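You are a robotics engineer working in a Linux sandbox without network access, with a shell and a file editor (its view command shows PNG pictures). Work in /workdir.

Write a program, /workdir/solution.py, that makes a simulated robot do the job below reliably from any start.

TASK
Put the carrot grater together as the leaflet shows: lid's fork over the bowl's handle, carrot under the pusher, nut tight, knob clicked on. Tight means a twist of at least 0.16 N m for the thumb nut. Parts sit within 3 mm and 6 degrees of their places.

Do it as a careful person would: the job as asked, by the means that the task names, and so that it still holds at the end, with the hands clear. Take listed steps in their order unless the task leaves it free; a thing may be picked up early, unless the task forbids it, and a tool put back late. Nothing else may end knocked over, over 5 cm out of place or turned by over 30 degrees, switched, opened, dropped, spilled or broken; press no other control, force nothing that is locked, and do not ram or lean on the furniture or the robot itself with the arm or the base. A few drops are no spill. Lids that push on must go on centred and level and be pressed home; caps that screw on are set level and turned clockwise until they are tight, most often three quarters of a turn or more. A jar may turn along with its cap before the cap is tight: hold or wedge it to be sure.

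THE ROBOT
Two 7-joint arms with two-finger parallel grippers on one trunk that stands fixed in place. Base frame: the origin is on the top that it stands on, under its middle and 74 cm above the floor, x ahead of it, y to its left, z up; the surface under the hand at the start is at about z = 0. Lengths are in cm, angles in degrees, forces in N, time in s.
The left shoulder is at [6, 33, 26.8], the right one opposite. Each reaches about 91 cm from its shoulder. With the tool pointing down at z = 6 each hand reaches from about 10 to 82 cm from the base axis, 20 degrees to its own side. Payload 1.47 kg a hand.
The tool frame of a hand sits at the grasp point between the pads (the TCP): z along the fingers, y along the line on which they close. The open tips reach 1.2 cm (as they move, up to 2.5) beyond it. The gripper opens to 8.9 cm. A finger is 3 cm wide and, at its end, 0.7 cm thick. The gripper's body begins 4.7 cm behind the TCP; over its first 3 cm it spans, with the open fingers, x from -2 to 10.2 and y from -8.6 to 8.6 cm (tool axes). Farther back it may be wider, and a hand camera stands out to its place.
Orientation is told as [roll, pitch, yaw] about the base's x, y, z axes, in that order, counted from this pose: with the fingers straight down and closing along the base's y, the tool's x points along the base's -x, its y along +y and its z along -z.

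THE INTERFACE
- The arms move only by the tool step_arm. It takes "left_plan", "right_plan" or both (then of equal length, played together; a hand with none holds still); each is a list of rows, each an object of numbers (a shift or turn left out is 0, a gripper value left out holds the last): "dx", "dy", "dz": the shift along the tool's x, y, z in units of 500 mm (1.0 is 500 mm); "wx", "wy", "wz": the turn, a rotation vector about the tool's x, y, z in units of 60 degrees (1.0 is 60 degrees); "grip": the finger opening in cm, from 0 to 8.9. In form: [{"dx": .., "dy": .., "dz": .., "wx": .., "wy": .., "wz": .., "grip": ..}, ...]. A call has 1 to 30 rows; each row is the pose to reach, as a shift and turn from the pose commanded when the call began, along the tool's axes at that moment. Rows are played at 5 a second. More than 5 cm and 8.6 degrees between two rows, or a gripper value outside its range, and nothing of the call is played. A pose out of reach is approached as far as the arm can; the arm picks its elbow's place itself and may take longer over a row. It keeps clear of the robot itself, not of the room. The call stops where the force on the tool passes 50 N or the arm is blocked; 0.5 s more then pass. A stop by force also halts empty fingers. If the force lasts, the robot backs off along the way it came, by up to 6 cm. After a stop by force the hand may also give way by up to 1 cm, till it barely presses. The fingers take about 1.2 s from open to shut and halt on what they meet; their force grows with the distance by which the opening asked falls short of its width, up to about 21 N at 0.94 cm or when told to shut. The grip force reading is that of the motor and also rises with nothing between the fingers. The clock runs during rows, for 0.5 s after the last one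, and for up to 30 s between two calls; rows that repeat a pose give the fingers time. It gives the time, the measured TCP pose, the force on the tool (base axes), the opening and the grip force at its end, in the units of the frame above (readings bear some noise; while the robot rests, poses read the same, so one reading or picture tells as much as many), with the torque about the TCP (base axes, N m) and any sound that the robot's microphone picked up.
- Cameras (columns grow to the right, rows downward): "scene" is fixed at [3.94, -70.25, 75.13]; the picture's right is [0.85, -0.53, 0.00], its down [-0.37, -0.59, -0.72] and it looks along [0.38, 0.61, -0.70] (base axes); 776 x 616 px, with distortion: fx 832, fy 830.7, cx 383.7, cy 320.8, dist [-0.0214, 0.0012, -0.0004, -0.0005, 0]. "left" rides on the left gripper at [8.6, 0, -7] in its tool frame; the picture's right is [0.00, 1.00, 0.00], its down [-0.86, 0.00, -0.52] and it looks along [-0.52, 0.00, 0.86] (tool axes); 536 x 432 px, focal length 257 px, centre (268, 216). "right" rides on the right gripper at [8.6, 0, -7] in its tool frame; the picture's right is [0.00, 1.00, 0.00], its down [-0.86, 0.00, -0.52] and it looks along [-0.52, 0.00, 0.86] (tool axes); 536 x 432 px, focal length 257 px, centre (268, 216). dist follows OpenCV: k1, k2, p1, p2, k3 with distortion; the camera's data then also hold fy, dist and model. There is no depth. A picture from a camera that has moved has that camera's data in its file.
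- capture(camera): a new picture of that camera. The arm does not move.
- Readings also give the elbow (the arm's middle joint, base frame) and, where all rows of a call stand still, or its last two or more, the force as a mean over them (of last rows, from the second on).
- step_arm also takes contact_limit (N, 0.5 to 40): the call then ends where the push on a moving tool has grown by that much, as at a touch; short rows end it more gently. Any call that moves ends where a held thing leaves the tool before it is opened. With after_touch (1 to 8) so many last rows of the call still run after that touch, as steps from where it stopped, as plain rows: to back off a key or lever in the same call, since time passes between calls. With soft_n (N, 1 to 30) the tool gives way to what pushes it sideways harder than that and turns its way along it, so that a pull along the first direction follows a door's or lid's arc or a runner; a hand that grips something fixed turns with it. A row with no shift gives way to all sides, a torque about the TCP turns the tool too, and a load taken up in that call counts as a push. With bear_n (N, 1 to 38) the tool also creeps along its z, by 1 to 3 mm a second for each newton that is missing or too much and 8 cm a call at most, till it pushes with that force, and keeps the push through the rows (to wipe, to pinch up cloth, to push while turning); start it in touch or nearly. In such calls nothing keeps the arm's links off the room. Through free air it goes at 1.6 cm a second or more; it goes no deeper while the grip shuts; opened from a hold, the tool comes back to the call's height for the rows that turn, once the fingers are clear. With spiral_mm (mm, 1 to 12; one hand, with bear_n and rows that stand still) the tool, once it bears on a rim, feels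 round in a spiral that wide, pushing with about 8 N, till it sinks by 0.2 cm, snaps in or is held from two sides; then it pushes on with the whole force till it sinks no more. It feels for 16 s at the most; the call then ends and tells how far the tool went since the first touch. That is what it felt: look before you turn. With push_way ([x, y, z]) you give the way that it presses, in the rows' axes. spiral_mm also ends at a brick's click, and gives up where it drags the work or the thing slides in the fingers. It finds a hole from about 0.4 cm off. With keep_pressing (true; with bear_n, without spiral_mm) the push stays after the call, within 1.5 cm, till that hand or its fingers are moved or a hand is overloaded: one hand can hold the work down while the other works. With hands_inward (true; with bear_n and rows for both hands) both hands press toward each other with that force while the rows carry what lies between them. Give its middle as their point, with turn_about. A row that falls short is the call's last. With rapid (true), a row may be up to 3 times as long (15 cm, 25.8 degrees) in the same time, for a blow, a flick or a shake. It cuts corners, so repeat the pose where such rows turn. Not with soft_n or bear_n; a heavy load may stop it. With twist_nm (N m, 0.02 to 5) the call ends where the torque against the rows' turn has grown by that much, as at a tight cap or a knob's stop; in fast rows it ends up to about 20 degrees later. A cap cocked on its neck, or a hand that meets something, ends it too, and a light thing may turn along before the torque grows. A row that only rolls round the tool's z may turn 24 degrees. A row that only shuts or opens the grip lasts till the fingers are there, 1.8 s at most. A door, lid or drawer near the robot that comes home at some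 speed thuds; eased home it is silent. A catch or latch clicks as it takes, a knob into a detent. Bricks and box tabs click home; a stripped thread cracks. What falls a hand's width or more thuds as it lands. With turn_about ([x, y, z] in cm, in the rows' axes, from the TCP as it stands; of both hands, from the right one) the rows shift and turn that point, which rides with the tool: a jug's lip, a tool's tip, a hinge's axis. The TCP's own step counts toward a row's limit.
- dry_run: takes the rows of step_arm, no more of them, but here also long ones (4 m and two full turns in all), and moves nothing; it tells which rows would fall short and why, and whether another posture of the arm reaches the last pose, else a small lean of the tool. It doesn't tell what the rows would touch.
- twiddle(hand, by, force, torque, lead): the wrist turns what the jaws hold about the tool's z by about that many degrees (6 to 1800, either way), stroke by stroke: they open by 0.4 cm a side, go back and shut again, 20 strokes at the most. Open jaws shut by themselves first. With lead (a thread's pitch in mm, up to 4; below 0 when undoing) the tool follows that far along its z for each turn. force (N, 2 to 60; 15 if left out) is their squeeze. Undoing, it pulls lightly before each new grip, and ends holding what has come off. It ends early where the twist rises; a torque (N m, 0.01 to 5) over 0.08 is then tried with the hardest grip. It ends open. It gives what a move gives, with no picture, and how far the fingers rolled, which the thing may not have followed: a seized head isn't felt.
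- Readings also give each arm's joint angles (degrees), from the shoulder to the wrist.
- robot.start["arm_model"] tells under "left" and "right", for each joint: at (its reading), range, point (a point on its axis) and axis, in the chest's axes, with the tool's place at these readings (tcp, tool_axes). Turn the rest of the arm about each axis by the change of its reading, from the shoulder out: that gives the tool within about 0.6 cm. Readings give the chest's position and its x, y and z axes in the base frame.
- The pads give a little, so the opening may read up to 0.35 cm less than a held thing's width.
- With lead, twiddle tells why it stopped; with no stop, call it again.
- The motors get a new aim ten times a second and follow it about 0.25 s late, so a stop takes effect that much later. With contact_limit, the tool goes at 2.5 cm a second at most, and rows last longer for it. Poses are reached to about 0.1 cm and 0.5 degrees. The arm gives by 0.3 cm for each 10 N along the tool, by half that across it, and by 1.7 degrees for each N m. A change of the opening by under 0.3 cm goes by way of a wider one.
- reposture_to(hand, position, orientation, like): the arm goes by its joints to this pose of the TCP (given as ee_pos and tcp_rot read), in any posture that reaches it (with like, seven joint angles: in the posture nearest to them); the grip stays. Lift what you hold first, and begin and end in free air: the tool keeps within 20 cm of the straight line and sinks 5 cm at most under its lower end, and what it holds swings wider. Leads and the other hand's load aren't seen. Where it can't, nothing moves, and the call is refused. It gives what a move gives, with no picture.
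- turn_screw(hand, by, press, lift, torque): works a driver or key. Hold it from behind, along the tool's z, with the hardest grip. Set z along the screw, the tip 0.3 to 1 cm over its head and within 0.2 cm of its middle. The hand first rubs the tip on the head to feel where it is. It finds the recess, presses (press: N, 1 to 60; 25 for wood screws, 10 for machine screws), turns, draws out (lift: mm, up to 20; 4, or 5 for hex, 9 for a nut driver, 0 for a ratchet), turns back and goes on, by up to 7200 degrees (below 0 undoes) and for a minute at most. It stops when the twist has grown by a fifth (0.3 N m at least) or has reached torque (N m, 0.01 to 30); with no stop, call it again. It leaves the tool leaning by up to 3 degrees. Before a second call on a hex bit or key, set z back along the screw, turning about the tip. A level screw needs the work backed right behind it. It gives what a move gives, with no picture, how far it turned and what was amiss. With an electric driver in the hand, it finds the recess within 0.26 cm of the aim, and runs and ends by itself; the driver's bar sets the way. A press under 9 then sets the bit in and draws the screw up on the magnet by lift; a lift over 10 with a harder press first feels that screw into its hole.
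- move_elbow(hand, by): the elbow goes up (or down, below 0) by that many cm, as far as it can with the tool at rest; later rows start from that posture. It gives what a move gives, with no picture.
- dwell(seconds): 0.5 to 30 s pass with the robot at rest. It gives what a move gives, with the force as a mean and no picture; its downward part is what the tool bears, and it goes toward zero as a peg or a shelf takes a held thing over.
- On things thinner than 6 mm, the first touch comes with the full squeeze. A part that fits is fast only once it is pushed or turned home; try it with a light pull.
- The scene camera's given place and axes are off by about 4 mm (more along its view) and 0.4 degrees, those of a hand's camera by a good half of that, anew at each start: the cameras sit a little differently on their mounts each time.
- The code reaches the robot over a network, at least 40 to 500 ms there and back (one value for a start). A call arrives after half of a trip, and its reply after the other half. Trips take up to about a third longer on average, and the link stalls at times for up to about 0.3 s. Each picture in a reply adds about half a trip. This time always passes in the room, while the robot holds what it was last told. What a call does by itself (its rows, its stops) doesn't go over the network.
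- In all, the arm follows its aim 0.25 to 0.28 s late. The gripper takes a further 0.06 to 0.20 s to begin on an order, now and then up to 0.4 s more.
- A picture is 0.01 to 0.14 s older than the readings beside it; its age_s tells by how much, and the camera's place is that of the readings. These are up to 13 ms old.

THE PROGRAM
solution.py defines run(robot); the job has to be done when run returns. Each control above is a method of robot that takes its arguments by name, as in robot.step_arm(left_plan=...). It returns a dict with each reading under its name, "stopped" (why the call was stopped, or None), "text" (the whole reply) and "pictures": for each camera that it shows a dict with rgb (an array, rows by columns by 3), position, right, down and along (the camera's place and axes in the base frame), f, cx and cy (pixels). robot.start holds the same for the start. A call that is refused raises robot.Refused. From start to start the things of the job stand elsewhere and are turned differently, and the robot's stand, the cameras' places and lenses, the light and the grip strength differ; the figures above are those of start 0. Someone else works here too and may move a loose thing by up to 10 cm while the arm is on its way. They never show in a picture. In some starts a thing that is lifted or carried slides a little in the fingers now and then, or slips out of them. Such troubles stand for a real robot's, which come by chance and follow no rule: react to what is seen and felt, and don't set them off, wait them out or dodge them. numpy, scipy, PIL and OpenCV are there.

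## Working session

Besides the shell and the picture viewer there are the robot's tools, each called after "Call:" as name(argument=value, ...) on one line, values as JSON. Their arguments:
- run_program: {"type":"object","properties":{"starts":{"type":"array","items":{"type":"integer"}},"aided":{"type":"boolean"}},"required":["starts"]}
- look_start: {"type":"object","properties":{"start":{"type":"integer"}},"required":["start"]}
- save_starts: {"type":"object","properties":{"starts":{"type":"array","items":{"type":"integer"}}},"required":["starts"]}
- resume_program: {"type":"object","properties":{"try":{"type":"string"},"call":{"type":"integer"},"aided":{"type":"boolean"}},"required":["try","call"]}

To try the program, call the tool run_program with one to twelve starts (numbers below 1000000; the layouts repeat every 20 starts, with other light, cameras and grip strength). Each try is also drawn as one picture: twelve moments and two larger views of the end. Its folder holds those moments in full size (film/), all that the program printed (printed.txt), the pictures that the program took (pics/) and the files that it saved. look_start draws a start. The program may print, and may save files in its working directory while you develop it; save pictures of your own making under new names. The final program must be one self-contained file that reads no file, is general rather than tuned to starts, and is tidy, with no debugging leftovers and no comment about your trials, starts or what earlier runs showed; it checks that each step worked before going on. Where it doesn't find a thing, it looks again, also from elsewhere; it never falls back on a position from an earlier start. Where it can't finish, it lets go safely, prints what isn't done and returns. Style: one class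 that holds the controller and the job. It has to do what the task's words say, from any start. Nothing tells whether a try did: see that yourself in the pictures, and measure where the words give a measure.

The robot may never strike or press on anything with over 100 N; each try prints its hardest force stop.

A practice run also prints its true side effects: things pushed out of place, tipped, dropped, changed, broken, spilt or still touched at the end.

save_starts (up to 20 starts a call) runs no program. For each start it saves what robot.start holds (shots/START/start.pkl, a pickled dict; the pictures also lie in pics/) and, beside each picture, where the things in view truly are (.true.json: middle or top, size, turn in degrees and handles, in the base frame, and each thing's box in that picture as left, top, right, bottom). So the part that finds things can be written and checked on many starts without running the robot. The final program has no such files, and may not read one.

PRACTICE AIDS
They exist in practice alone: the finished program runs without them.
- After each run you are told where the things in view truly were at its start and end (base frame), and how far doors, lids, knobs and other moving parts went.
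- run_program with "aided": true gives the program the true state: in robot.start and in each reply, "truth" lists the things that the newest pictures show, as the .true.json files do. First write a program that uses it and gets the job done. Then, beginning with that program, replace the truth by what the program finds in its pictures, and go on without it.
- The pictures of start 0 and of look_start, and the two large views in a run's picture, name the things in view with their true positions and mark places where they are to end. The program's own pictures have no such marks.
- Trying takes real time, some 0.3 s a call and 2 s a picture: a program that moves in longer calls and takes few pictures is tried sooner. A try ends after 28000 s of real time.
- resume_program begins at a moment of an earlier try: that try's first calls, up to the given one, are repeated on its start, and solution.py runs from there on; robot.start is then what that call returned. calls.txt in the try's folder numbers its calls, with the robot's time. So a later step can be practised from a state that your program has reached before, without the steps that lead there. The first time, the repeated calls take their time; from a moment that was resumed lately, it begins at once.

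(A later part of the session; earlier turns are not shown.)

```bash
cd /workdir; cat src/d_planning.py src/e_grasps.py
```

```text
# ---------------------------------------------------------------- routes

def polar(hand, tool):
    """A tool pose as its arm sees it: radius, azimuth, height, the wrist's roll and two leans."""
    heading, offset = yaw(tool @ attitude(0)), tool[:3, 3] - BASES[hand]
    return np.r_[length(offset[:2]), bearing(offset), offset[2], wrapped(heading - bearing(offset)),
                 change(pose(), spin(-heading) @ tool @ attitude(0))[3:5]]


def from_polar(hand, values):
    radius, azimuth, height, roll, *leans = values
    return (pose(BASES[hand], (0, 0, azimuth)) @ pose((radius, 0, height), (0, 0, roll))
            @ pose(turn=(*leans, 0)) @ attitude(0))


def swing(hand, start, end, step):
    """Poses round the arm's foot from `start` to `end`, about `step` apart, that begin and end gently."""
    first = polar(hand, start)
    way = polar(hand, end) - first
    distance = length([way[0], way[2], np.radians(way[1]) * max(first[0], first[0] + way[0])])
    turn = abs(way[1] + way[3]) + length(way[4:])
    shares = np.linspace(0, 1, int(max(distance / step, turn / (2.2 + step))) + 2)[1:]
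    return [from_polar(hand, first + way * share ** 2 * (3 - 2 * share)) for share in shares]


def line(start, end, step):
    """Poses along the straight way from `start` to `end`, at most `step` apart."""
    way = change(start, end)
    count = int(max(length(way[:3]) / step, length(way[3:]) / min(2.2 + 2 * step, 8))) + 1
    return [nudged(start, *(way * share).reshape(2, 3)) for share in np.linspace(0, 1, count + 1)[1:]]


def overhead(tool, level):
    """A pose taken up to a level, and on the way out of the shadow of the arms' shoulders."""
    rise = max(level - tool[2, 3], 0)
    away = min(((tool[:3, 3] - base) * (1, 1, 0) for base in BASES.values()), key=length)
    return nudged(tool, rise * UP + away / length(away) * np.clip(19 - length(away), 0, rise))


def arch(hand, start, end, level, reach, step):
    """Poses that go up to a level, across at no more than `reach` from the arm's foot, and down."""
    first, last = overhead(start, level), overhead(end, level)
    drawn_in = [from_polar(hand, np.r_[reach, values[1:]])
                for values in (polar(hand, first), polar(hand, last)) if values[0] > reach]
    stations = [first, *drawn_in, last]
    across = [place for leg in zip(stations, stations[1:]) for place in swing(hand, *leg, step)]
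    return line(start, first, step) + across + line(last, end, step)


def nearest(poses, tool):
    """The pose on a way that a tool has got to."""
    index = min(range(len(poses)), key=lambda i: apart(poses[i], tool))
    around = poses[max(index - 1, 0):index + 2]
    return min((place for pair in zip(around, around[1:]) for place in [pair[0]] + line(*pair, .03)),
               key=lambda place: apart(place, tool))


def descent(start, end, catches):
    """Heights on the way down, close together near the catches and the end."""
    heights = [start]
    while heights[-1] > end:
        careful = any(-.35 < heights[-1] - catch < .75 for catch in (*catches, end + .1))
        heights.append(max(heights[-1] - (.09 if careful else .4), end))
    return heights


def rows(start, poses):
    """The poses as rows of step_arm."""
    steps = [change(pose(), inverse(start) @ place) / (50, 50, 50, 60, 60, 60) for place in poses]
    return [dict(zip(('dx', 'dy', 'dz', 'wx', 'wy', 'wz'), step.tolist())) for step in steps]


def gap(centres, radii, scene):
    """The least distance between some balls and a scene, up to 5 cm."""
    least = 5.
    for form, place in scene:
        local = apply(inverse(place), centres)
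        near = length(local - form.middle) < form.radius + radii + least
        for solid in form.solids if near.any() else ():
            least = min(least, (solid.distance(local[near]) - radii[near]).min())
    return least


def clearance(hand, tools, balls, scene):
    """The least distance between a scene and the balls of a hand, with its wrist, at some poses."""
    tools = np.reshape(tools, (-1, 4, 4))
    centres = tools[:, None, :3, 3] + balls[:, :3] @ tools[:, :3, :3].transpose(0, 2, 1)
    axis = tools[:, :3, 2]
    wrist = tools[:, :3, 3] - 27 * axis
    inward = BASES[hand] + 50 * UP - wrist
    inward -= axis * (inward * axis).sum(axis=1)[:, None]
    housing = wrist + 7.6 * inward / length(inward)[:, None]
    return gap(np.r_[centres.reshape(-1, 3), housing],
               np.r_[np.tile(balls[:, 3], len(tools)), np.full(len(tools), 5.5)], scene)


def route(hand, start, end, balls, scene, step, lowest):
    """The lowest clear way between two poses. It is empty if there is none."""
    margin = min(1.5, clearance(hand, [start, end], balls, scene)) - .2
    levels = np.arange(max(min(start[2, 3], end[2, 3]), lowest), 50, 2.5)
    far = max(polar(hand, start)[0], polar(hand, end)[0])
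    ways = product(levels, [retreat for retreat in (0, 10, 20, 30) if retreat == 0 or far - retreat > 25])
    for level, retreat in sorted(ways, key=sum):
        if clearance(hand, arch(hand, start, end, level, far - retreat + 1, 1.5), balls, scene) > margin:
            return arch(hand, start, end, level, far - retreat + 1, step)
    return []


def strain(hand, tools):
    """How awkward poses are for an arm: about 1 when they are hard, and endless out of reach."""
    def beyond(excess, scale):
        return (np.maximum(excess, 0) / scale) ** 2

    offset = tools[..., :3, 3] - BASES[hand]
    wrist = offset - 27 * (tools[..., :3, 2] + UP)
    near, far = length(wrist[..., :2]), length(wrist)
    slope = np.radians(np.interp(far, (30, 45, 70), (72, 62, 30))) - np.arctan2(wrist[..., 2], near)
    slope = np.minimum(slope, np.radians(70))
    forearm = wrist * (1, 1, 0) * (np.cos(slope) / near)[..., None] - np.sin(slope)[..., None] * UP
    forearm = np.einsum('...i,...ij->...j', forearm, tools[..., :3, :3])
    roll, bend = bearing(forearm), np.degrees(np.arccos(np.clip(forearm[..., 2], -1, 1)))
    crowding = length((tools[..., :3, 3] + BASES[hand] * (-1, 1, 0))[..., :2])
    cost = ((roll / 150) ** 4 + beyond(30 - bend, 20) + beyond(bend - 100, 40) + beyond(27 - far, 8)
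            + beyond(far - 45, 22) + beyond(32 - crowding, 12))
    wound = (abs(roll) > 165) | (abs(wrapped(yaw(tools @ attitude(0)) - bearing(offset))) > 160)
    return np.where(wound | (abs(bearing(offset)) > 110) | (far > 70) | (far < 18) | (near < 12), np.inf, cost)


def viewpoint(spot, distance, heading, tilt):
    """The tool pose whose camera looks straight at `spot`."""
    return pose(spot) @ attitude(heading, tilt) @ pose(-CAMERA[:3, 3] - distance * CAMERA[:3, 2])

# ---------------------------------------------------------------- grasps

# How much room a grasp leaves: off other things, between the open fingers, and for the rest of the hand.
CARE = (Record(margin=.7, spare=2.2, slack=.07, cost=0), Record(margin=.4, spare=2, slack=.025, cost=.2),
        Record(margin=.1, spare=1.2, slack=0, cost=.8))


def holds(pinch, toppled):
    """Ways to hold a part with the camera toward its x axis: their cost, and the tool in its frame."""
    end, axis = fingertip(pinch.width), np.arange(pinch.low, pinch.high, .05)[:, None] * UP
    tilts = (35, 45, 55, 70, 90, 110, 125, 140) if toppled else (0, 15, 30, 40, 50)
    for tilt, tip in product(np.unique(np.outer(tilts, (-1, 1))), pinch.tips):
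        for past in (.8, .4, 0, -.4) if toppled else (min(abs(tilt) / 40, .75),):
            middle = (-past * np.sign(tilt), 0, tip + 1.5 * abs(np.sin(np.radians(tilt))))
            hold = pose(middle) @ attitude(0, tilt) @ pose(-end * UP)
            across, _, along = apply(inverse(hold), axis).T
            contact = .05 * ((abs(across) < 1.5) & (along < end - .1) & (along > end - 3.5)).sum()
            look = apply(hold, CAMERA[:3, 3]) - middle
            end_on = abs(look[2]) > .94 * length(look)      # the camera couldn't tell how the part leans
            if contact > .5:
                yield .4 / contact + .02 * pinch.tips.index(tip) + .5 * end_on, hold


def tip_height(pinch, grip):
    """The height of the fingers' lowest corner over the foot of a held part."""
    end = fingertip(pinch.width)
    return apply(inverse(grip), [(-1.5, 0, end), (1.5, 0, end)])[:, 2].min()


def slant(tools):
    """The cost of a hand that leans, and more so if that puts its camera low."""
    tilt = np.degrees(np.arccos(np.clip(-tools[..., 2, 2], -1, 1)))
    return np.where(tilt < 68, .3 * (tilt / 45) ** 2 + .2 * (tools[..., 2, 0] < -.1), np.inf)


def grasps(form, pinch, start, goals, ground, others, reluctance, fits):
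    """Grasps that take a part from `start` to one of the `goals`, the easiest first.

    The hand may come close to the `ground` but should keep off the `others`.
    `reluctance(hand, tool)` adds to the cost of a grasp.
    `fits(hand, balls, grip, goal)` tells whether there is room for the hand at a goal.
    """
    def upper_side(place, hold):
        return bearing(place[2, :2]) + 180 * (hold[0, 2] > 0)

    costs, options, done = [], [], set()
    for cost, hold in holds(pinch, lean(start) > 45):
        for turn, hand in product([upper_side(start, hold)] if lying(start) else range(0, 360, 15), BASES):
            grasp = pose((pinch.x, 0, 0), (0, 0, turn)) @ hold
            if np.isfinite(slant(start @ grasp)):
                rolled = np.array(goals) @ spin((upper_side(goals[0], hold) - turn) * lying(goals[0]))
                total = cost + reluctance(hand, start @ grasp) + strain(hand, start @ grasp)
                costs.append([total + strain(hand, rolled @ grasp) + slant(rolled @ grasp) + care.cost for care in CARE])
                options.append((hand, grasp, rolled))
    costs, itself = np.array(costs), [(form, start)]
    hover = max(apply(start, form.edges[:, 0])[:, 2].max() / 2, 5)
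    balls = [[hand_balls(pinch.width + spare, care.slack) for spare in (.5, 1, care.spare)] for care in CARE]

    @cache
    def room(option, level):
        (hand, grasp, _), (narrow, _, wide) = options[option], balls[level]
        tools = [raised(start @ grasp, height) for height in (0, 1, 2.5, hover)]
        return (clearance(hand, tools[0], narrow, ground + itself) > .1
                and clearance(hand, tools, wide, others) > CARE[level].margin
                and clearance(hand, tools, wide, ground + itself) > .1)

    for index in np.argsort(costs, axis=None)[:np.isfinite(costs).sum()]:
        option, level, goal = np.unravel_index(index, costs.shape)
        hand, grasp, rolled = options[option]
        if option not in done and room(option, level) and fits(hand, balls[level][1], inverse(grasp), rolled[goal]):
            done.add(option)
            yield Record(hand=hand, pinch=pinch, opening=pinch.width + CARE[level].spare, grip=inverse(grasp),
                         tool=start @ grasp, hover=raised(start @ grasp, hover), goal=rolled[goal],
                         cost=costs[option, level, goal])


def free_places(kind, place, ground, others):
    """For each of the roomiest spots on the board and the table, the poses in which a part can lie there."""
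    def crowding(spot):
        return length(spot - (38, 0, 0)) / 10 - gap(spot[None], np.array([kind.form.radius + 5]), others)

    middle = apply(place, kind.form.middle)
    for spot in sorted(np.array(list(product(range(22, 56, 3), range(-21, 22, 3), middle[2:]))), key=crowding):
        places = []
        for turn in range(0, 360, 30):
            turned = pose(spot, (0, 0, turn)) @ pose(-middle) @ place
            heights, balls = ground_under(kind, turned, ground), load_balls(kind.form, turned)
            if np.ptp(heights) < .5 and gap(balls[:, :3], balls[:, 3], others) > 2:
                places.append(raised(turned, heights.max()))
        if places:
            yield places
```

```bash
cd /workdir; head -c 29000 src/f_job.py
```

```text
# ---------------------------------------------------------------- the job

STEPS = ('spindle', 'disc', 'lid', 'carrot', 'pusher', 'crank', 'nut', 'knob')
LOOKOUTS = {  # the spot on the table, and the heading and tilt of the hand
    'right': (((42, -5), 20, -31), ((18, -10), 30, -10), ((45, -35), 0, -31), ((20, -42), -20, 0)),
    'left': (((48, 35), 0, -31), ((50, 8), -40, -31), ((22, 8), -30, -10), ((22, 35), 0, 0))}
PARKED = {hand: from_polar(hand, (32, 50 * np.sign(base[1]), 32, 0, 0, 0)) for hand, base in BASES.items()}

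# A part that keeps catching is tried with these shifts (toward the camera, aside) and steps of turn.
TRIALS = ((0, 0, 0), (0, 0, 0), (-.12, 0, 0), (0, 0, 1), (.12, 0, 0), (0, 0, -1), (0, .12, 0), (0, -.12, 0),
          (-.24, 0, 0), (0, 0, 2), (.24, 0, 0), (0, 0, -2), (-.12, .12, 1), (.12, -.12, -1), (-.12, -.12, -1),
          (.12, .12, 1))

TIGHT = .16
THREAD = .55


class GraterJob:
    """Drives the robot and does the job. A step that fails raises RuntimeError and is tried again."""

    def __init__(self, robot):
        self.robot, self.readings = robot, robot.start
        self.aim = {hand: self.tool(hand) for hand in BASES}
        self.mount = dict.fromkeys(BASES, CAMERA)
        self.tint = {}
        self.parked = set()
        self.ground = [(TOP, pose((40, 0, 2), (0, 0, -90)))]
        self.room = list(FIXTURES)
        self.places = {}            # the pose of each part that is known and not in a hand
        self.clues = {}             # where a lost part last was
        self.built = ['bowl']
        self.touched = False        # whether the grater was worked on since it was last looked over
        self.load = None            # the part in a hand
        self.grasp = None           # the latest plan
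        self.spoilt = []            # plans that went wrong

    # ------------------------------------------------------------ what is known

    def tool(self, hand):
        turn = Rotation.from_euler('xyz', self.readings[hand + '_tcp_rot'], degrees=True)
        return pose(self.readings[hand + '_ee_pos'], turn.as_rotvec(degrees=True)) @ attitude(180)

    def opening(self, hand):
        return self.readings[hand + '_grip_width']

    def carries(self, hand):
        return self.load is not None and self.load.hand == hand

    def things(self, names):
        return [(PARTS[name].form, self.places[name]) for name in names if name in self.places]

    def scene(self, without=None):
        return self.ground + self.room + self.things(name for name in self.places if name != without)

    def seat(self, name, height=0, mate=None):
        """A part's place, or one `height` over it, as set by the part that it meets."""
        mate = mate or PARTS[name].catches[-1][1]
        return self.places[mate] @ inverse(PARTS[mate].seat) @ PARTS[name].seat @ pose(height * UP)

    def base(self):
        """The part that best shows where the grater stands."""
        return 'lid' if 'lid' in self.built else 'bowl'

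    def shift(self, names, motion):
        self.places.update({name: motion @ self.places[name] for name in names if name in self.places})

    def lose(self, name, place):
        self.places.pop(name, None)
        self.clues[name] = place[:3, 3] * (1, 1, 0)

    # ------------------------------------------------------------ moving

    def play(self, hand, poses, **options):
        """Moves a hand through the poses. Tells whether it got to the last one."""
        poses = list(poses) + [poses[-1]]
        self.parked.discard(hand)
        for first in range(0, len(poses), 30):
            chunk, start = poses[first:first + 30], self.aim[hand]
            self.readings = self.robot.step_arm(**{hand + '_plan': rows(start, chunk)}, **options)
            tool = self.tool(hand)
            aim = nearest([start] + chunk, tool) if self.readings['stopped'] else chunk[-1]
            error = change(aim, tool)
            short = length(error[:3]) > .8 or length(error[3:]) > 3
            self.aim[hand] = tool if short else nudged(aim, *(.15 * error).reshape(2, 3))
            self.check_load()
            if short or self.readings['stopped']:
                return False
        return True

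    def check_load(self):
        load = self.load
        if load:
            load.clicked |= 'snap' in self.readings['text']
            if self.opening(load.hand) < load.pinch.width - .55:
                self.load = None
                self.lose(load.name, self.tool(load.hand) @ load.grip)
                self.rise(load.hand)
                raise RuntimeError(f'the {load.name} slipped out of the fingers')

    def move(self, hand, goal, step, **options):
        return self.play(hand, line(self.aim[hand], goal, step), **options)

    def lift(self, hand, height):
        self.move(hand, raised(self.aim[hand], height), .8 if self.carries(hand) else 2)

    def rise(self, hand, room=1):
        """Opens an empty hand a little and takes it straight up, clear of the grater."""
        self.set_grip(hand, min(self.opening(hand) + room, WIDE))
        self.lift(hand, max(22 - self.aim[hand][2, 3], 5))

    def set_grip(self, hand, opening):
        if abs(opening - self.opening(hand)) > .3:
            self.readings = self.robot.step_arm(**{hand + '_plan': [{'grip': float(opening)}]})

    def empty_way(self, hand, goal, opening, step):
        lowest = 21 if length((goal - self.aim[hand])[:3, 3]) > 5 else 0
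        return route(hand, self.aim[hand], goal, hand_balls(opening), self.scene(), step, lowest)

    def loaded_way(self, load, start, goal, step):
        balls = np.r_[hand_balls(load.pinch.width), load_balls(load.kind.form, load.grip)]
        return route(load.hand, start, goal, balls, self.scene(load.name), step, 0)

    def travel(self, hand, goal, alone=True):
        """Takes a hand to a pose by a clear way. A load is carried low and slowly."""
        if alone:
            self.make_room(hand)
        for _ in range(3):
            if self.carries(hand):
                poses = self.loaded_way(self.load, self.aim[hand], goal, 1)
            else:
                poses = self.empty_way(hand, goal, self.opening(hand), 3)
            arrived = poses and self.play(hand, poses)
            if not arrived or self.readings[hand + '_elbow'][2] < 48:
                self.readings = self.robot.move_elbow(hand=hand, by=20)
            if arrived:
                return
        raise RuntimeError(f'the {hand} hand found no way')

    def reaches(self, hand, *legs):
        """Whether the arm can follow some ways, one after the other."""
        poses = [place for leg in legs for place in leg]
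        plan = rows(self.aim[hand], poses[::-(len(poses) // 31 + 1)][::-1])
        with suppress(self.robot.Refused):
            return all(legs) and f'{hand} hand would fall short' not in self.robot.dry_run(**{hand + '_plan': plan})
        return False

    def park(self, hand):
        if hand not in self.parked:
            self.travel(hand, PARKED[hand], alone=False)
            self.readings = self.robot.move_elbow(hand=hand, by=20)
            self.parked.add(hand)

    def make_room(self, hand):
        self.park('left' if hand == 'right' else 'right')

    def unwind(self, hand):
        """Rolls the wrist away from the nearer end of its range."""
        roll = self.readings[hand + '_joint angles'][6] * self.robot.start['arm_model'][hand]['axis'][6][2]
        self.move(hand, nudged(self.aim[hand], turn=(0, 0, -roll / 3)), 3)

    # ------------------------------------------------------------ looking

    def snapshot(self, hand):
        picture, tool = self.robot.capture(camera=hand)['pictures'][hand], self.tool(hand)
        return Record(hand=hand, rgb=np.float32(picture['rgb']), tool=tool, opening=self.opening(hand),
                      focal=picture['f'], centre=np.array([picture['cx'], picture['cy']]) - .5)

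    def snapshots(self, hand, tools):
        """Pictures from those of the poses that an empty hand can get to."""
        shots = []
        for tool in tools:
            if np.isfinite(strain(hand, tool)) and clearance(hand, tool, hand_balls(WIDE), self.scene()) > 1:
                with suppress(RuntimeError):
                    self.travel(hand, tool)
                    self.set_grip(hand, WIDE)
                    shots.append(self.snapshot(hand))
        return shots

    def views(self, shots, scene):
        """Snapshots made ready for fitting, with the things that could hide something in them."""
        return [staged(tinted(altered(shot, eye=shot.tool @ self.mount[shot.hand], scene=[], depth=np.inf,
                                      known=NOTHING), self.tint[shot.hand]),
                       [(fingers(shot.opening), shot.tool)] + scene) for shot in shots]

    def lookouts(self, hand, turn=0):
        return [viewpoint((*spot, 0), 37, heading + turn, tilt) for spot, heading, tilt in LOOKOUTS[hand]]

    def survey(self):
        """Finds the bowl, the room about it and the loose parts, and calibrates both cameras."""
        self.unwind('left')
        self.park('left')
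        self.unwind('right')
        self.places, shots = {}, []
        for hand in LOOKOUTS:
            own = self.snapshots(hand, self.lookouts(hand))
            if not own:
                raise RuntimeError(f'the {hand} hand could not look round')
            self.tint[hand] = table_tint(own)
            if not ('bowl' in self.places or self.locate('bowl', self.views(own, self.scene())) or self.search('bowl')):
                raise RuntimeError('the bowl was not found')
            self.calibrate(hand, own)
            shots += own
        self.furnish(shots)
        views = self.views(shots, self.scene())
        for name in ('lid', 'disc', 'spindle', 'crank', 'pusher', 'carrot', 'knob', 'nut'):
            if self.locate(name, views):
                views = [staged(view, self.things([name])) for view in views]
        for name in STEPS:
            if name not in self.places:
                self.search(name)

    def calibrate(self, hand, shots):
        """Finds how a camera sits on its hand, from views of the bowl from all round."""
        bowl = self.places['bowl']
        rim = apply(bowl, 4.8 * UP)
        tools = [viewpoint(rim, 18, bearing(rim - BASES[hand]) + roll, tilt)
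                 for roll, tilt in ((-100, -10), (-30, -31), (30, 10), (100, -10))]
        shots = shots + self.snapshots(hand, [raised(tool, 20 - tool[2, 3]) for tool in tools])
        kind, views = PARTS['bowl'], [screened(view, STEEL) for view in self.views(shots, self.ground)]
        result = best(fit(kind.form, guess, views, (1, 1, .02, .001, .001, 5), 14, play=.3)
                      for guess in twins(kind, upright(raised(bowl, 1 - bowl[2, 3])), views))
        if result.support < .5:
            raise RuntimeError(f'the {hand} camera could not be calibrated')
        self.mount[hand], self.places['bowl'] = self.mount[hand] @ result.remount, result.pose
        self.ground = [(TOP, result.pose), (BOARD, result.pose)]

    def furnish(self, shots):
        """Adds what stands behind the board to the room."""
        board = self.ground[-1][1]
        views = best_views(LEAFLET, board @ LEAFLET_PLACE, self.views(shots, []), 3)
        leaflet = best(fit(LEAFLET, board @ pose((aside, 0, 0)) @ LEAFLET_PLACE, views, (1, 2, .3, .1, .5, 2), 14)
                       for aside in range(-8, 9, 2))
        self.room = FIXTURES + [(PEG, board), (WALL, board), (LEAFLET_BULK, leaflet.pose)]

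    def locate(self, name, views, fallen=False):
        hints = over_rim(self.places['bowl']) if fallen and name == 'spindle' else ()
        result = find(PARTS[name], views, fallen, hints)
        if result is None or result.score < .7:
            return False
        self.places[name] = result.pose
        return True

    def search(self, name):
        """Looks for a part, first from three sides where it last was and then from all over the table."""
        rounds = [(hand, [tool]) for turn in (0, 40, -40) for hand in self.tint for tool in self.lookouts(hand, turn)]
        if name in self.clues:
            spot = self.clues[name]
            hand = min(BASES, key=lambda hand: length(spot - BASES[hand]) + 15 * (hand in self.parked))
            rounds.insert(0, (hand, [viewpoint(spot, 34, bearing(spot - BASES[hand]) + roll, -15)
                                     for roll in (-70, 0, 70)]))
        return any(self.locate(name, self.views(self.snapshots(hand, tools), self.scene()), name != 'bowl')
                   for hand, tools in rounds)

    def spot(self, name, hand):
        """Looks at a loose part from where the hand is."""
        result = settle(PARTS[name], self.places[name], self.views([self.snapshot(hand)], self.scene(name)))
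        if result.score < .7 and result.expected > 50:
            self.lose(name, self.places[name])
            raise RuntimeError(f'the {name} is not where it was')
        self.places[name] = result.pose

    def confirm(self, name, hand):
        """Looks whether a part is still there, now that the fingers are about it."""
        views = self.views([self.snapshot(hand)], self.scene(name))
        result = fit(PARTS[name].form, self.places[name], views, (.15, .15, .05, .3, .3, 1))
        if result.support < .3 and result.expected > 50:
            self.lose(name, self.places[name])
            raise RuntimeError(f'the {name} is not between the fingers')
        self.places[name] = result.pose

    def refit(self, name, shots, hiding=()):
        """Fits a built-in part again. Tells whether the pictures leave no doubt that it is there."""
        kind, place = PARTS[name], self.places[name]
        views = self.views(shots, self.things(set(self.places) - {name}) + list(hiding))
        result = fit(kind.form, place, views, PLAY[name])
        if len(shots) > 1:
            guesses = twins(kind, place, views) if name == 'spindle' else [place]
            result = best([result] + [fit(kind.form, guess, views, PLAY[name], 14) for guess in guesses])
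        if result.support > .4 and result.expected > 20:
            motion = upright(result.pose) @ inverse(upright(place))
            self.shift(self.built if name == self.base() else (), raised(motion, -motion[2, 3]))
            self.places[name] = result.pose
        return result.support > (.35 if len(shots) > 1 else .22) or result.expected < 60

    def watch_load(self, mate=None, odds=1.4):
        """Looks how the load sits in the fingers, and where the part is that it has to meet."""
        load, shot = self.load, self.snapshot(self.load.hand)
        result = fit_held(load.kind.form, load.pinch, load.grip, self.views([shot], self.things(self.built)), odds)
        if result.support < .33:
            raise RuntimeError(f'the {load.name} does not look right in the fingers')
        load.grip = result.pose
        if mate and not self.refit(mate, [shot], [(load.kind.form, shot.tool @ load.grip)]):
            raise RuntimeError(f'the {mate} is not where it was')

    def look_over(self):
        """Looks at the grater from several sides and fits its parts again. Returns the snapshots."""
        hand = min(BASES, key=lambda hand: hand in self.parked)
        for _ in range(2):
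            bowl = self.places['bowl']
            tools = [bowl @ pose(22 * UP) @ attitude(heading) for heading in (30, 105, 180)]
            tools = min(tools, tools[::-1], key=lambda order: apart(order[0], self.aim[hand]))
            shots = self.snapshots(hand, tools)
            if shots and self.refit(self.base(), shots):
                for name in self.built:
                    if name in PLAY and name != self.base():
                        self.places[name][:2, 3] = self.places[self.base()][:2, 3]
                        self.refit(name, shots)
                return shots
            self.find_grater()
        raise RuntimeError('the grater could not be made out')

    def find_grater(self):
        """Searches for the bowl after it has been pushed aside. What is built into it goes along."""
        before = {name: self.places.pop(name) for name in self.built}
        self.lose('bowl', before['bowl'])
        motion = upright(self.places['bowl']) @ inverse(before['bowl']) if self.search('bowl') else pose()
        self.places.update(before)
        self.shift(self.built, raised(motion, -motion[2, 3]))

    def height_over_seat(self, name, shots, heights):
        """Looks for a part at some heights over its seat. Returns its height, or infinity if it is amiss."""
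        kind, seat = PARTS[name], self.seat(name)
        views = [screened(view, kind.sign[0]) for view in self.views(shots, self.things(set(self.built) - {name}))]
        start = pose(seat[:3, 3], (0, 0, yaw(self.places.get(name, seat))))
        result = best(fit(kind.form, guess, views, (.1, .1, .1, 1, 1, 3))
                      for height in heights for guess in twins(kind, raised(start, height), views))
        if result.support < (.18 if name == 'carrot' else .42):     # the carrot is deep in the chute's shade
            self.lose(name, seat)
            return np.inf
        self.places[name] = result.pose
        offset = result.pose[:3, 3] - seat[:3, 3]
        return offset[2] if length(offset[:2]) < .45 and lean(result.pose) < 7 else np.inf

    def sits(self, name):
        """Looks the grater over, and tells whether a part sits in its place."""
        shots, self.touched = self.look_over(), False
        if name in self.places and length((self.places[name] - self.seat(name))[:2, 3]) > 2:
            return False
        return self.height_over_seat(name, shots, [0] + [catch for catch, _ in PARTS[name].catches]) < .35

    # ------------------------------------------------------------ picking a part up

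    def goals(self, name):
        """The poses in which a part can go onto its seat."""
        kind = PARTS[name]
        turns = np.arange(0, 360, 15)
        if kind.key:
            turns = yaw(self.places[kind.key[0]]) + np.arange(0, 360, kind.key[1])
        if kind.period == 360:
            turns = [min(turns, key=lambda turn: abs(wrapped(turn - yaw(self.places['bowl']))))]
        return [pose(self.seat(name)[:3, 3], (0, 0, turn)) for turn in turns]

    def drop(self, name, grip):
        """How far over its seat a part has to be let go, since the fingers can't enter the chute."""
        height, mate = PARTS[name].catches[0]
        return max(height + .3 - tip_height(PARTS[name].pinches[0], grip), 0) if mate == 'lid' else 0

    def stops(self, name, grip, goal):
        """Poses of the hand on a part's way down to its seat."""
        heights = np.linspace(PARTS[name].catches[0][0] + 1.5, self.drop(name, grip), 6)
        ends = [pose(goal[:3, 3], (0, 0, yaw(self.places['bowl'])))] if name == 'crank' else []
        return [place @ inverse(grip) for place in [raised(goal, height) for height in heights] + ends]

    def options(self, name, start, pinch, rests=()):
        """Grasps that take a part from `start` to its seat, or else to one of some `rests`."""
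        def reluctance(hand, tool):
            repeats = sum(old.hand == hand and apart(old.tool, tool) < 3 for old in self.spoilt)
            way = apart(raised(self.aim[hand], tool[2, 3] - self.aim[hand][2, 3]), tool)
            return way / 150 - .6 * (way < 2) + .5 * repeats

        def stops(grip, goal):
            if rests:
                return [raised(goal, height) @ inverse(grip) for height in (4, 0)]
            return self.stops(name, grip, goal)

        def fits(hand, balls, grip, goal):
            return clearance(hand, stops(grip, goal), balls, scene) > .1

        kind, scene = PARTS[name], self.scene(name)
        for grasp in grasps(kind.form, pinch, start, rests or self.goals(name), self.ground,
                            scene[len(self.ground):], reluctance, fits):
            yield altered(grasp, name=name, kind=kind, stops=stops(grasp.grip, grasp.goal), detour=bool(rests))

    def detours(self, name):
        """Grasps that take a part to a free place, from where it is easy to put in."""
        kind, start, others = PARTS[name], self.places[name], self.scene(name)[len(self.ground):]
        rest = pose(start[:3, 3], (0, kind.leans[1], 0)) if overturned(kind, start) and lean(start) > 90 else start
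        for places in islice(free_places(kind, levelled(kind, rest), self.ground, others), 3):
            onward = [(grasp.cost, place) for place in places
                      for grasp in islice(self.options(name, place, kind.pinches[0]), 1)]
            rests = [place for cost, place in onward if cost < min(cost for cost, _ in onward) + .3]
            options = [self.options(name, start, pinch, rests) for pinch in kind.pinches if rests]
            yield from islice(merge(*options, key=lambda grasp: grasp.cost), 8)

    def plan(self, name):
        """Chooses the easiest grasp that takes a part to its seat, if need be by a detour."""
        first, later = tee(islice(self.options(name, self.places[name], PARTS[name].pinches[0]), 25))
        for grasp in chain(takewhile(lambda grasp: grasp.cost < 3, first), self.detours(name), later):
            hand, stops = grasp.hand, grasp.stops
            self.make_room(hand)
            if self.reaches(hand, self.empty_way(hand, grasp.hover, grasp.opening, 30), [grasp.tool],
                            self.loaded_way(grasp, grasp.hover, stops[0], 30), stops[-2:]):
                self.grasp = grasp
                return grasp
        self.lose(name, self.places[name])
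        raise RuntimeError(f'no grasp takes the {name} to its place')

    def approach(self, name):
        """Brings the open fingers over a part, and plans the grasp anew from what the hand sees there."""
        grasp = self.plan(name)
        for _ in range(4):
            hand = grasp.hand
            self.set_grip(hand, grasp.opening)
            self.travel(hand, grasp.hover)
            self.spot(name, hand)
            grasp = self.plan(name)
            if grasp.hand == hand and apart(self.aim[hand], grasp.hover) < 3:
                self.set_grip(hand, grasp.opening)
                self.move(hand, grasp.hover, 1.5)
                return grasp
        raise RuntimeError(f'the hand did not settle over the {name}')

    def pick(self, name):
        if name not in self.places and not self.search(name):
            raise LookupError(f'the {name} is nowhere to be seen')
        grasp = self.approach(name)
        hand, pinch = grasp.hand, grasp.pinch
        try:
            if not self.move(hand, grasp.tool, .45, contact_limit=5):
                raise RuntimeError(f'the fingers met something on the way to the {name}')
            self.confirm(name, hand)
            grip = inverse(self.tool(hand)) @ self.places[name]
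            if length((pad_frame(pinch, grip) - pad_frame(pinch, grasp.grip))[:3, 3]) > .55:
                raise RuntimeError(f'the {name} is not well between the fingers')
            self.set_grip(hand, 0)
            if abs(self.opening(hand) - pinch.width) > .4:
                raise RuntimeError(f'the fingers did not close on the {name}')
        except RuntimeError:
            self.set_grip(hand, grasp.opening)
            self.move(hand, grasp.hover, 1.5)
            raise
        del self.places[name]
        back = grasp.stops[-1] if grasp.detour else grasp.tool
        self.load = altered(grasp, grip=squeezed(pinch, grip), back=back, rest=back @ grip,
                            bias=np.zeros(3), clicked=False)
        self.move(hand, grasp.hover, .6)
        self.watch_load()

    # ------------------------------------------------------------ putting a part in

    def load_offset(self):
        """Where the load is from its seat."""
        return (self.tool(self.load.hand) @ self.load.grip - self.seat(self.load.name))[:3, 3]

    def load_goal(self, height):
        """The load's pose at a height over its seat, turned so that the hand is about as planned."""
        load = self.load
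        mate = next((mate for catch, mate in load.kind.catches if catch < height + .45), None)
        turn = yaw(load.stops[0] @ load.grip)
        if load.kind.key:
            turn += wrapped(yaw(self.places[load.kind.key[0]]) - turn, load.kind.key[1])
        return pose(self.seat(load.name, height, mate)[:3, 3], (0, 0, turn))

    def lower(self, height, end, shift, turn):
        """Lowers the load from a height, a little shifted and turned, till it touches something."""
        load = self.load
        shift = load.bias + spin(yaw(self.aim[load.hand] @ attitude(0)))[:3, :2] @ shift
        tools = [nudged(self.load_goal(level), shift, turn * UP) @ inverse(load.grip)
                 for level in descent(height, end, [catch for catch, _ in load.kind.catches])]
        stops = self.stops(load.name, load.grip, self.load_goal(0))
        if clearance(load.hand, stops, hand_balls(self.opening(load.hand)), self.scene()) < -.3:
            raise RuntimeError(f'the {load.name} has shifted too far in the fingers')
        if self.move(load.hand, tools[0], .5, contact_limit=6):
            self.play(load.hand, tools, contact_limit=4 if load.name == 'pusher' else 2.5)

    def wiggle(self):
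        """Bears lightly on the spindle while the load circles and twists, so that the squares can meet."""
        hand, start = self.load.hand, self.aim[self.load.hand]
        hub, height = (start @ self.load.grip)[:3, 3], self.tool(hand)[2, 3]
        poses = [nudged(about(hub, 12 * np.sin(2 * np.pi * phase) * UP) @ start,
                        .15 * np.sqrt(abs(np.sin(np.pi * phase))) * spin(5 * 360 * phase)[:3, 0])
                 for phase in np.arange(1, 31) / 30]
        self.readings = self.robot.step_arm(**{hand + '_plan': rows(start, poses)}, bear_n=2.5,
                                            push_way=(-UP @ start[:3, :3]).tolist())
        self.aim[hand] = self.tool(hand) if self.readings['stopped'] else raised(start, self.tool(hand)[2, 3] - height)
        self.check_load()

    def ease(self):
        """Lifts the load off a catch. If it is still pushed aside then, it is off centre and gives way."""
        load = self.load
        self.lift(load.hand, .45)
        self.readings = self.robot.dwell(seconds=1)
        self.check_load()
        push = np.multiply(self.readings[load.hand + '_wrist_force'], (1, 1, 0))
        if length(push) > 1.2:
            load.bias += .13 * push / length(push)

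    def insert(self):
        """Takes the load onto its seat. Where it catches, it is wiggled, or lifted and tried again."""
        load, self.touched = self.load, True
        catches, offset = load.kind.catches, self.load_offset()
        catch, height, misses = catches[0], min(offset[2], catches[0][0] + 1.5), 0
        squared = load.kind.key == ('spindle', 90)
        if length(offset[:2]) > .6:
            height = catch[0] + 1.5
            self.travel(load.hand, self.load_goal(height) @ inverse(load.grip))
        for _ in TRIALS:
            self.watch_load(catch[1], 1.4 if misses < 5 else 1.05)
            *shift, turn = TRIALS[misses]
            turn *= 20 if squared else 1.5
            end = self.drop(load.name, load.grip)
            self.lower(height, end if end > .1 else -.25, shift, turn)
            height = self.load_offset()[2]
            if height < end + (.9 if load.name == 'knob' else .3):
                return
            met = min(catches, key=lambda other: abs(other[0] - height))
            catch, misses = met, misses + 1 if met == catch else 1
            if squared:
                self.wiggle()
            if self.load_offset()[2] < min(height, catch[0]) - .3:
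                misses = 0
            else:
                self.ease()
            height = self.load_offset()[2]
        raise RuntimeError(f'the {load.name} did not go in')

    def press_home(self):
        """Pushes the knob down till it clicks."""
        load = self.load
        for limit in (3, 3, 2):
            if not load.clicked:
                depth = max(self.load_offset()[2], 0) + .3
                self.move(load.hand, raised(self.aim[load.hand], -depth), .06, contact_limit=limit)
        if not load.clicked and self.load_offset()[2] > .15:
            raise RuntimeError('the knob did not click on')

    def let_go(self):
        """Leaves the load where it is. One that belongs to the crank is first swung over the handle."""
        load, self.load = self.load, None
        self.places[load.name] = self.tool(load.hand) @ load.grip
        if load.name in ('crank', 'knob') and length((self.places[load.name] - self.seat(load.name))[:3, 3]) < .6:
            self.swing_crank(load.hand, [load.name])
        self.rise(load.hand)

    def set_down(self):
        """Takes the load clear of the grater and sets it down, if it can at its place of rest."""
        load, offset = self.load, self.load_offset()
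        if length(offset[:2]) < 1.5:
            
```

```bash
cd /workdir; tail -c +28700 src/f_job.py; cat dev/g3.py; cat dev/t_log.py; cat dev/build.py
```

```text
     self.swing_crank(load.hand, [load.name])
        self.rise(load.hand)

    def set_down(self):
        """Takes the load clear of the grater and sets it down, if it can at its place of rest."""
        load, offset = self.load, self.load_offset()
        if length(offset[:2]) < 1.5:
            self.lift(load.hand, max(load.kind.catches[0][0] + 1.5 - offset[2], 0))
        tool = load.rest @ inverse(load.grip)
        if clearance(load.hand, tool, hand_balls(load.opening), self.scene()) < 0:
            tool = load.back
        with suppress(RuntimeError):
            self.travel(load.hand, raised(tool, 4))
        if self.load:
            depth = -ground_under(load.kind, self.aim[load.hand] @ load.grip, self.ground).max()
            self.play(load.hand, [raised(self.aim[load.hand], height - depth) for height in descent(depth, -1.2, [0])],
                      contact_limit=2.5)
            self.let_go()

    def install(self, name):
        """Puts a part in its place, after setting right what an earlier attempt has left."""
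        if self.load:
            self.set_down()
        if not (self.touched and self.sits(name)):
            self.pick(name)
            if self.load.detour:
                self.set_down()
                self.pick(name)
            if self.load.detour:
                raise RuntimeError(f'the {name} is still hard to reach')
            self.insert()
            if name == 'knob':
                self.press_home()
            self.let_go()
            if not self.sits(name):
                raise RuntimeError(f'the {name} does not sit in its place')
        self.built.append(name)

    # ------------------------------------------------------------ the crank and the nut

    def crank_error(self):
        return wrapped(yaw(self.places['crank']) - yaw(self.places['bowl']))

    def swing_crank(self, hand, riders=()):
        """Takes the crank round, with the hand that is on it, till it points along the bowl's handle."""
        error = self.crank_error()
        motions = [about(self.places['crank'][:3, 3], -angle * UP)
                   for angle in np.linspace(0, error, int(abs(error) / 3) + 2)]
        self.play(hand, [motion @ self.aim[hand] for motion in motions], contact_limit=6)
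        self.shift({'spindle', 'disc', 'crank', *riders}, motions[-1])

    def cage(self, width):
        """Sets the right hand's fingers loosely about the crank's end, which is so wide, and swings it."""
        crank, opening = upright(self.places['crank']), width + 1.4
        self.make_room('right')
        self.set_grip('right', opening)
        for tilt in (60, 52, 68):
            tool = crank @ pose((5.3, 0, .5)) @ attitude(0, tilt) @ pose(-2.2 * UP)
            outside = nudged(tool, 4 * crank[:3, 0])
            if self.reaches('right', self.empty_way('right', outside, opening, 30), [tool]):
                self.travel('right', outside)
                if self.move('right', tool, .4, contact_limit=4):
                    self.set_grip('right', width + .4)
                    self.swing_crank('right', ['knob'] if 'knob' in self.built else [])
                    return
                self.move('right', outside, 1)
        raise RuntimeError('the crank could not be held')

    def uncage(self):
        self.set_grip('right', self.opening('right') + 1)
        self.move('right', nudged(self.aim['right'], 4 * self.places['crank'][:3, 0]), 1)

    def screw(self):
        """Turns the nut down with the left hand, a few lobes to a stroke, till it holds against the twist."""
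        def turned(angle):
            return nudged(start, -angle / 3000 * UP, -angle * UP)

        axis = self.seat('nut')[:3, 3]
        heading = min(yaw(self.places['bowl']) + 180, bearing(axis - BASES['left']) + 140)
        start = pose(axis + (fingertip(2.5) - .1) * UP) @ attitude(heading)
        self.set_grip('left', 4)
        self.travel('left', raised(start, 4), alone=False)
        if not self.move('left', start, .4, contact_limit=5):
            raise RuntimeError('the fingers did not get round the nut')
        idle, twists = [], []
        for _ in range(26):
            idle.append(self.readings['left_torque'][2])
            self.set_grip('left', 0)
            if abs(self.opening('left') - 2.5) > .4:
                raise RuntimeError('the fingers did not close on the nut')
            for angle in (0, 45, 90):
                self.play('left', [turned(angle + step) for step in (5, 15, 30, 45)])
                twists.append(self.readings['left_torque'][2] - np.mean(idle))
                if twists[-1] > TIGHT + .07 or sum(twist > TIGHT + .02 for twist in twists) > 3:
                    return
            self.set_grip('left', 3.6)
            self.play('left', [turned(angle) for angle in (130, *range(120, -1, -15))])
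        raise RuntimeError('the nut did not get tight')

    def tighten(self):
        """Screws the nut down while the right hand keeps the crank from turning."""
        if self.touched:
            self.look_over()
        self.touched = True
        self.cage(1.34)
        try:
            self.screw()
        finally:
            self.rise('left', 1.5)
            self.park('left')
            self.uncage()
        if self.height_over_seat('nut', self.look_over(), (0, -THREAD)) > -THREAD / 2:
            raise RuntimeError('the nut is not down on the crank')
        self.touched = False

    def point_crank(self):
        """Makes sure that the crank ends over the handle."""
        if abs(self.crank_error()) > 3:
            try:
                self.cage(2.36)
                self.uncage()
            finally:
                self.look_over()
            if abs(self.crank_error()) > 3:
                raise RuntimeError('the crank does not point along the handle')

    # ------------------------------------------------------------ the whole job

    def withdraw(self):
        if self.load:
            self.set_down()
        for hand in BASES:
            self.park(hand)

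    def persist(self, action, attempts):
        """Tries an action till it works. Tells whether it did."""
        for _ in range(attempts):
            try:
                action()
                return True
            except (RuntimeError, self.robot.Refused) as trouble:
                print(f'Trouble: {trouble}.')
                self.spoilt += [self.grasp] if self.grasp else []
            except LookupError as loss:
                print(f'Trouble: {loss}.')
                break
        return False

    def run(self):
        steps = [(f'put the {name} in', partial(self.install, name), 8) for name in STEPS]
        steps = [('find the parts', self.survey, 3), *steps[:-1], ('tighten the nut', self.tighten, 3),
                 steps[-1], ('point the crank along the handle', self.point_crank, 3)]
        while steps and self.persist(*steps[0][1:]):
            del steps[0]
        undone = [task for task, _, _ in steps] + ([] if self.persist(self.withdraw, 3) else ['take the hands away'])
        print('Not done: ' + ', '.join(undone) + '.' if undone else 'The grater is put together.')


def run(robot):
    GraterJob(robot).run()
import sys; sys.path.insert(0,'/workdir/dev')
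from lib import *
exec(open('/workdir/src/f_job.py').read())
def TT(T): return f'{T[:3,3].round(1)} h{yaw(T @ attitude(0)):.0f} t{np.degrees(np.arctan2(-T[2, 0],-T[2,2])):.0f}'
def job(run,n):
    s=raw(run,n); j=GraterJob.__new__(GraterJob); j.ground=list(zip((TOP,BOARD),s.ground)); j.room=list(zip([f for f,_ in FIXTURES]+[PEG,WALL,LEAFLET_BULK],s.room)); j.places=dict(s.places)
    j.aim=dict(PARKED); j.spoilt=[]; j.clues={}; j.park=lambda h:0; j.reaches=lambda h,*p:all(p); j.built=s.built
    return j
def first(run,name):
    import re
    L=open(f'/workdir/runs/{run}/log.txt').read(); return int(re.search(r'#(\d+)',L[L.index('> install '+name):]).group(1))
def rested(j,name,turn,xy=None):
    k=PARTS[name]; p=pose(np.r_[j.places[name][:2,3] if xy is None else xy,5])@turn@pose(-k.form.middle)
    for _ in range(2): p=raised(p,ground_under(k,p,j.ground).max())
    j.places[name]=p
def chain_(j,n):
    o=f'{n} {PP(j.places[n])}:'
    for _ in range(3):
        t0=time.time()
        try: p=j.plan(n)
        except RuntimeError: o+=f' NONE ({time.time()-t0:.0f}s)'; break
        o+=f' | {p.hand[0]} w{p.pinch.width} {TT(p.tool)} > {TT(p.stops[-1])} c{p.cost:.1f} ({time.time()-t0:.0f}s)'
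        if not p.detour: break
        j.places[n]=p.goal
    print(o)
if __name__=='__main__':
    for run in sys.argv[1:]:
        for name,turn in (('knob',180),('carrot',180),('pusher',180),('nut',90)):
            j=job(run,first(run,name)); rested(j,name,pose(turn=(0,turn,0))); chain_(j,name)
import pickle, time, functools, traceback
np.set_printoptions(precision=2, suppress=True, linewidth=200)
LOG = open('log.txt', 'w', buffering=1)
NAMES = {'bowl': 'grater bowl', 'spindle': 'drive spindle', 'disc': 'grating disc', 'lid': 'grater lid', 'carrot': 'carrot piece', 'pusher': 'food pusher', 'crank': 'crank arm', 'nut': 'thumb nut', 'knob': 'crank knob'}
_job = None; _depth = 0; _n = 0; _t0 = time.time(); STATS = {}; _cur = None
def P(T): return f'{T[:3, 3]} y{yaw(T):.1f} l{lean(T):.1f}'
def TT(T): return f'{T[:3, 3]} h{yaw(T @ attitude(0)):.0f} t{np.degrees(np.arctan2(-T[2, 0], -T[2, 2])):.0f}'
def log(*a): _print(f"{_job.readings['time']:6.1f}" + ' ' * _depth, *a, file=LOG)
_print = print
def print(*a, **k):
    _print(f"{_job.readings['time']:.0f}s", *a, **k); log('PRINT', *a)
def show(x):
    if isinstance(x, np.ndarray) and x.shape == (4, 4): return TT(x) if x[2, 2] < -.3 else P(x)
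    if isinstance(x, (list, tuple)): return f'<{len(x)}>'
    if isinstance(x, Record):
        if hasattr(x, 'support'): return f'fit({P(x.pose)} s{x.support:.2f} e{x.expected:.0f}' + (f' sc{x.score:.2f})' if hasattr(x, 'score') else ')')
        if hasattr(x, 'hover'): return f'plan({x.hand} {TT(x.tool)} -> {TT(x.stops[-1])} spare {x.opening - x.pinch.width:.1f} cost {x.cost:.1f}{" DETOUR" * x.detour})'
        return 'rec'
    return f'{x:.2f}' if isinstance(x, float) else str(x)
def wrap(name, enter=False, extra=None, quiet=None):
    f = getattr(GraterJob, name, None) or globals()[name]
    @functools.wraps(f)
    def g(*a, **k):
        global _depth, _cur
        if name == 'install': _cur = a[1]
        args = ' '.join(show(x) for x in a if not isinstance(x, GraterJob))
        if enter: log('>', name, args)
        _depth += 1
        try: r = f(*a, **k)
        finally: _depth -= 1
        if not (quiet and quiet(r, *a, **k)) and (not enter or r is not None or extra): log(name, '' if enter else args, '=', show(r), extra(r, *a, **k) if extra else '')
        return r
    if hasattr(GraterJob, name): setattr(GraterJob, name, g)
    else: globals()[name] = g
_last = []
_fit = fit
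def fit(*a, **k):
    r = _fit(*a, **k); _last.append(r); del _last[:-12]; return r
_best = best
def best(fits):
    r = _best(fits); _last.append(r); return r
for n in 'survey install pick insert search tighten look_over find_grater set_down press_home cage screw let_go point_crank withdraw'.split():
    if hasattr(GraterJob, n): wrap(n, True)
for n in 'plan locate sits swing_crank'.split(): wrap(n)
wrap('settle', quiet=lambda *a: _cur is None)
for n in 'refit height_over_seat'.split(): wrap(n, extra=lambda *a: show(_last[-1]))
wrap('reaches', quiet=lambda r, *a: r, extra=lambda r, j, h, *legs: [len(l) for l in legs])
wrap('travel', extra=lambda r, j, h, *a, **k: f"J {np.round(j.readings[h + '_joint angles']).astype(int)} elbow z {j.readings[h + '_elbow'][2]}", quiet=lambda r, j, h, *a, **k: j.readings[h + '_elbow'][2] > 48)
wrap('calibrate', extra=lambda r, j, h, s: f"{change(CAMERA, j.mount[h])} {P(j.places['bowl'])}")
wrap('set_grip', extra=lambda r, j, h, o: f"{j.opening(h)} F {j.readings[h + '_gripper_force']}", quiet=lambda r, j, h, o: o > 0)
def pe(r, j, h, poses, **k):
    R = j.readings; t = [l for l in R['text'].split('\n') if l.startswith('heard')]
    if j.load and 'contact_limit' in k and not r: STATS[j.load.name] = STATS.get(j.load.name, 0) + 1
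    return f"{k or ''} at {TT(j.tool(h))} off {change(j.tool(h), poses[-1])[:3]} F {R[h + '_wrist_force']} T {R[h + '_torque']} g {j.opening(h)} {(R['stopped'] or '').replace('the force on the tool changed by as much as was asked', 'touch')[:45]} {t or ''}" + (f' H {j.load_offset()}' if j.load else '')
wrap('play', extra=pe, quiet=lambda r, j, h, poses, **k: r and k.get('contact_limit', 9) > 4 and 'heard' not in j.readings['text'] and not (j.opening(h) < 2.7 and not j.load and abs(j.readings[h + '_torque'][2]) > .06))
for n in ('wiggle', 'ease'): wrap(n, extra=lambda r, j: f"H {j.load_offset()} F {j.readings[j.load.hand + '_wrist_force']} bias {j.load.bias} {j.readings['stopped'] or ''}")
wrap('fit_held', extra=lambda r, f, p, g, v, o: f'moved {change(g, r.pose)}')
_snap = GraterJob.snapshot
def snap(j, hand):
    global _n
    out = {}; cap = j.robot.capture
    class R:
        def __getattr__(s, k): return getattr(robot0, k)
        def capture(s, **k): out.update(cap(**k)); return out
    robot0 = j.robot; j.robot = R()
    try: shot = _snap(j, hand)
    finally: j.robot = robot0
    _n += 1
    d = dict(vars(shot), rgb=np.uint8(shot.rgb), mount=dict(j.mount), tint=dict(j.tint), places=dict(j.places), built=list(j.built), truth=out.get('truth'),
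             ground=[p for _, p in j.ground], room=[p for _, p in j.room], load=j.load and (j.load.name, j.load.grip))
    pickle.dump(d, open(f's{_n:03d}.pkl', 'wb'))
    log(f'#{_n}', hand, TT(shot.tool), *[f"TRUE {t['centre']} y{t['yaw']} t{t['tilt']}" for t in out.get('truth') or [] if t['name'] == NAMES.get(_cur)])
    return shot
GraterJob.snapshot = snap
def run(robot):
    global _job
    _job = GraterJob(robot)
    try: _job.run()
    except Exception: log(traceback.format_exc()); _print(traceback.format_exc()[-600:])
    _print('touches', STATS, 'real', round(time.time() - _t0))
import sys, glob
s = ''.join(open(f).read() + '\n' for f in sorted(glob.glob('/workdir/src/[a-z]_*.py'))).rstrip('\n') + '\n'
for t in sys.argv[1:]: s += '\n\n' + open(f'/workdir/dev/{t}.py').read()
open('/workdir/solution.py', 'w').write(s)
```

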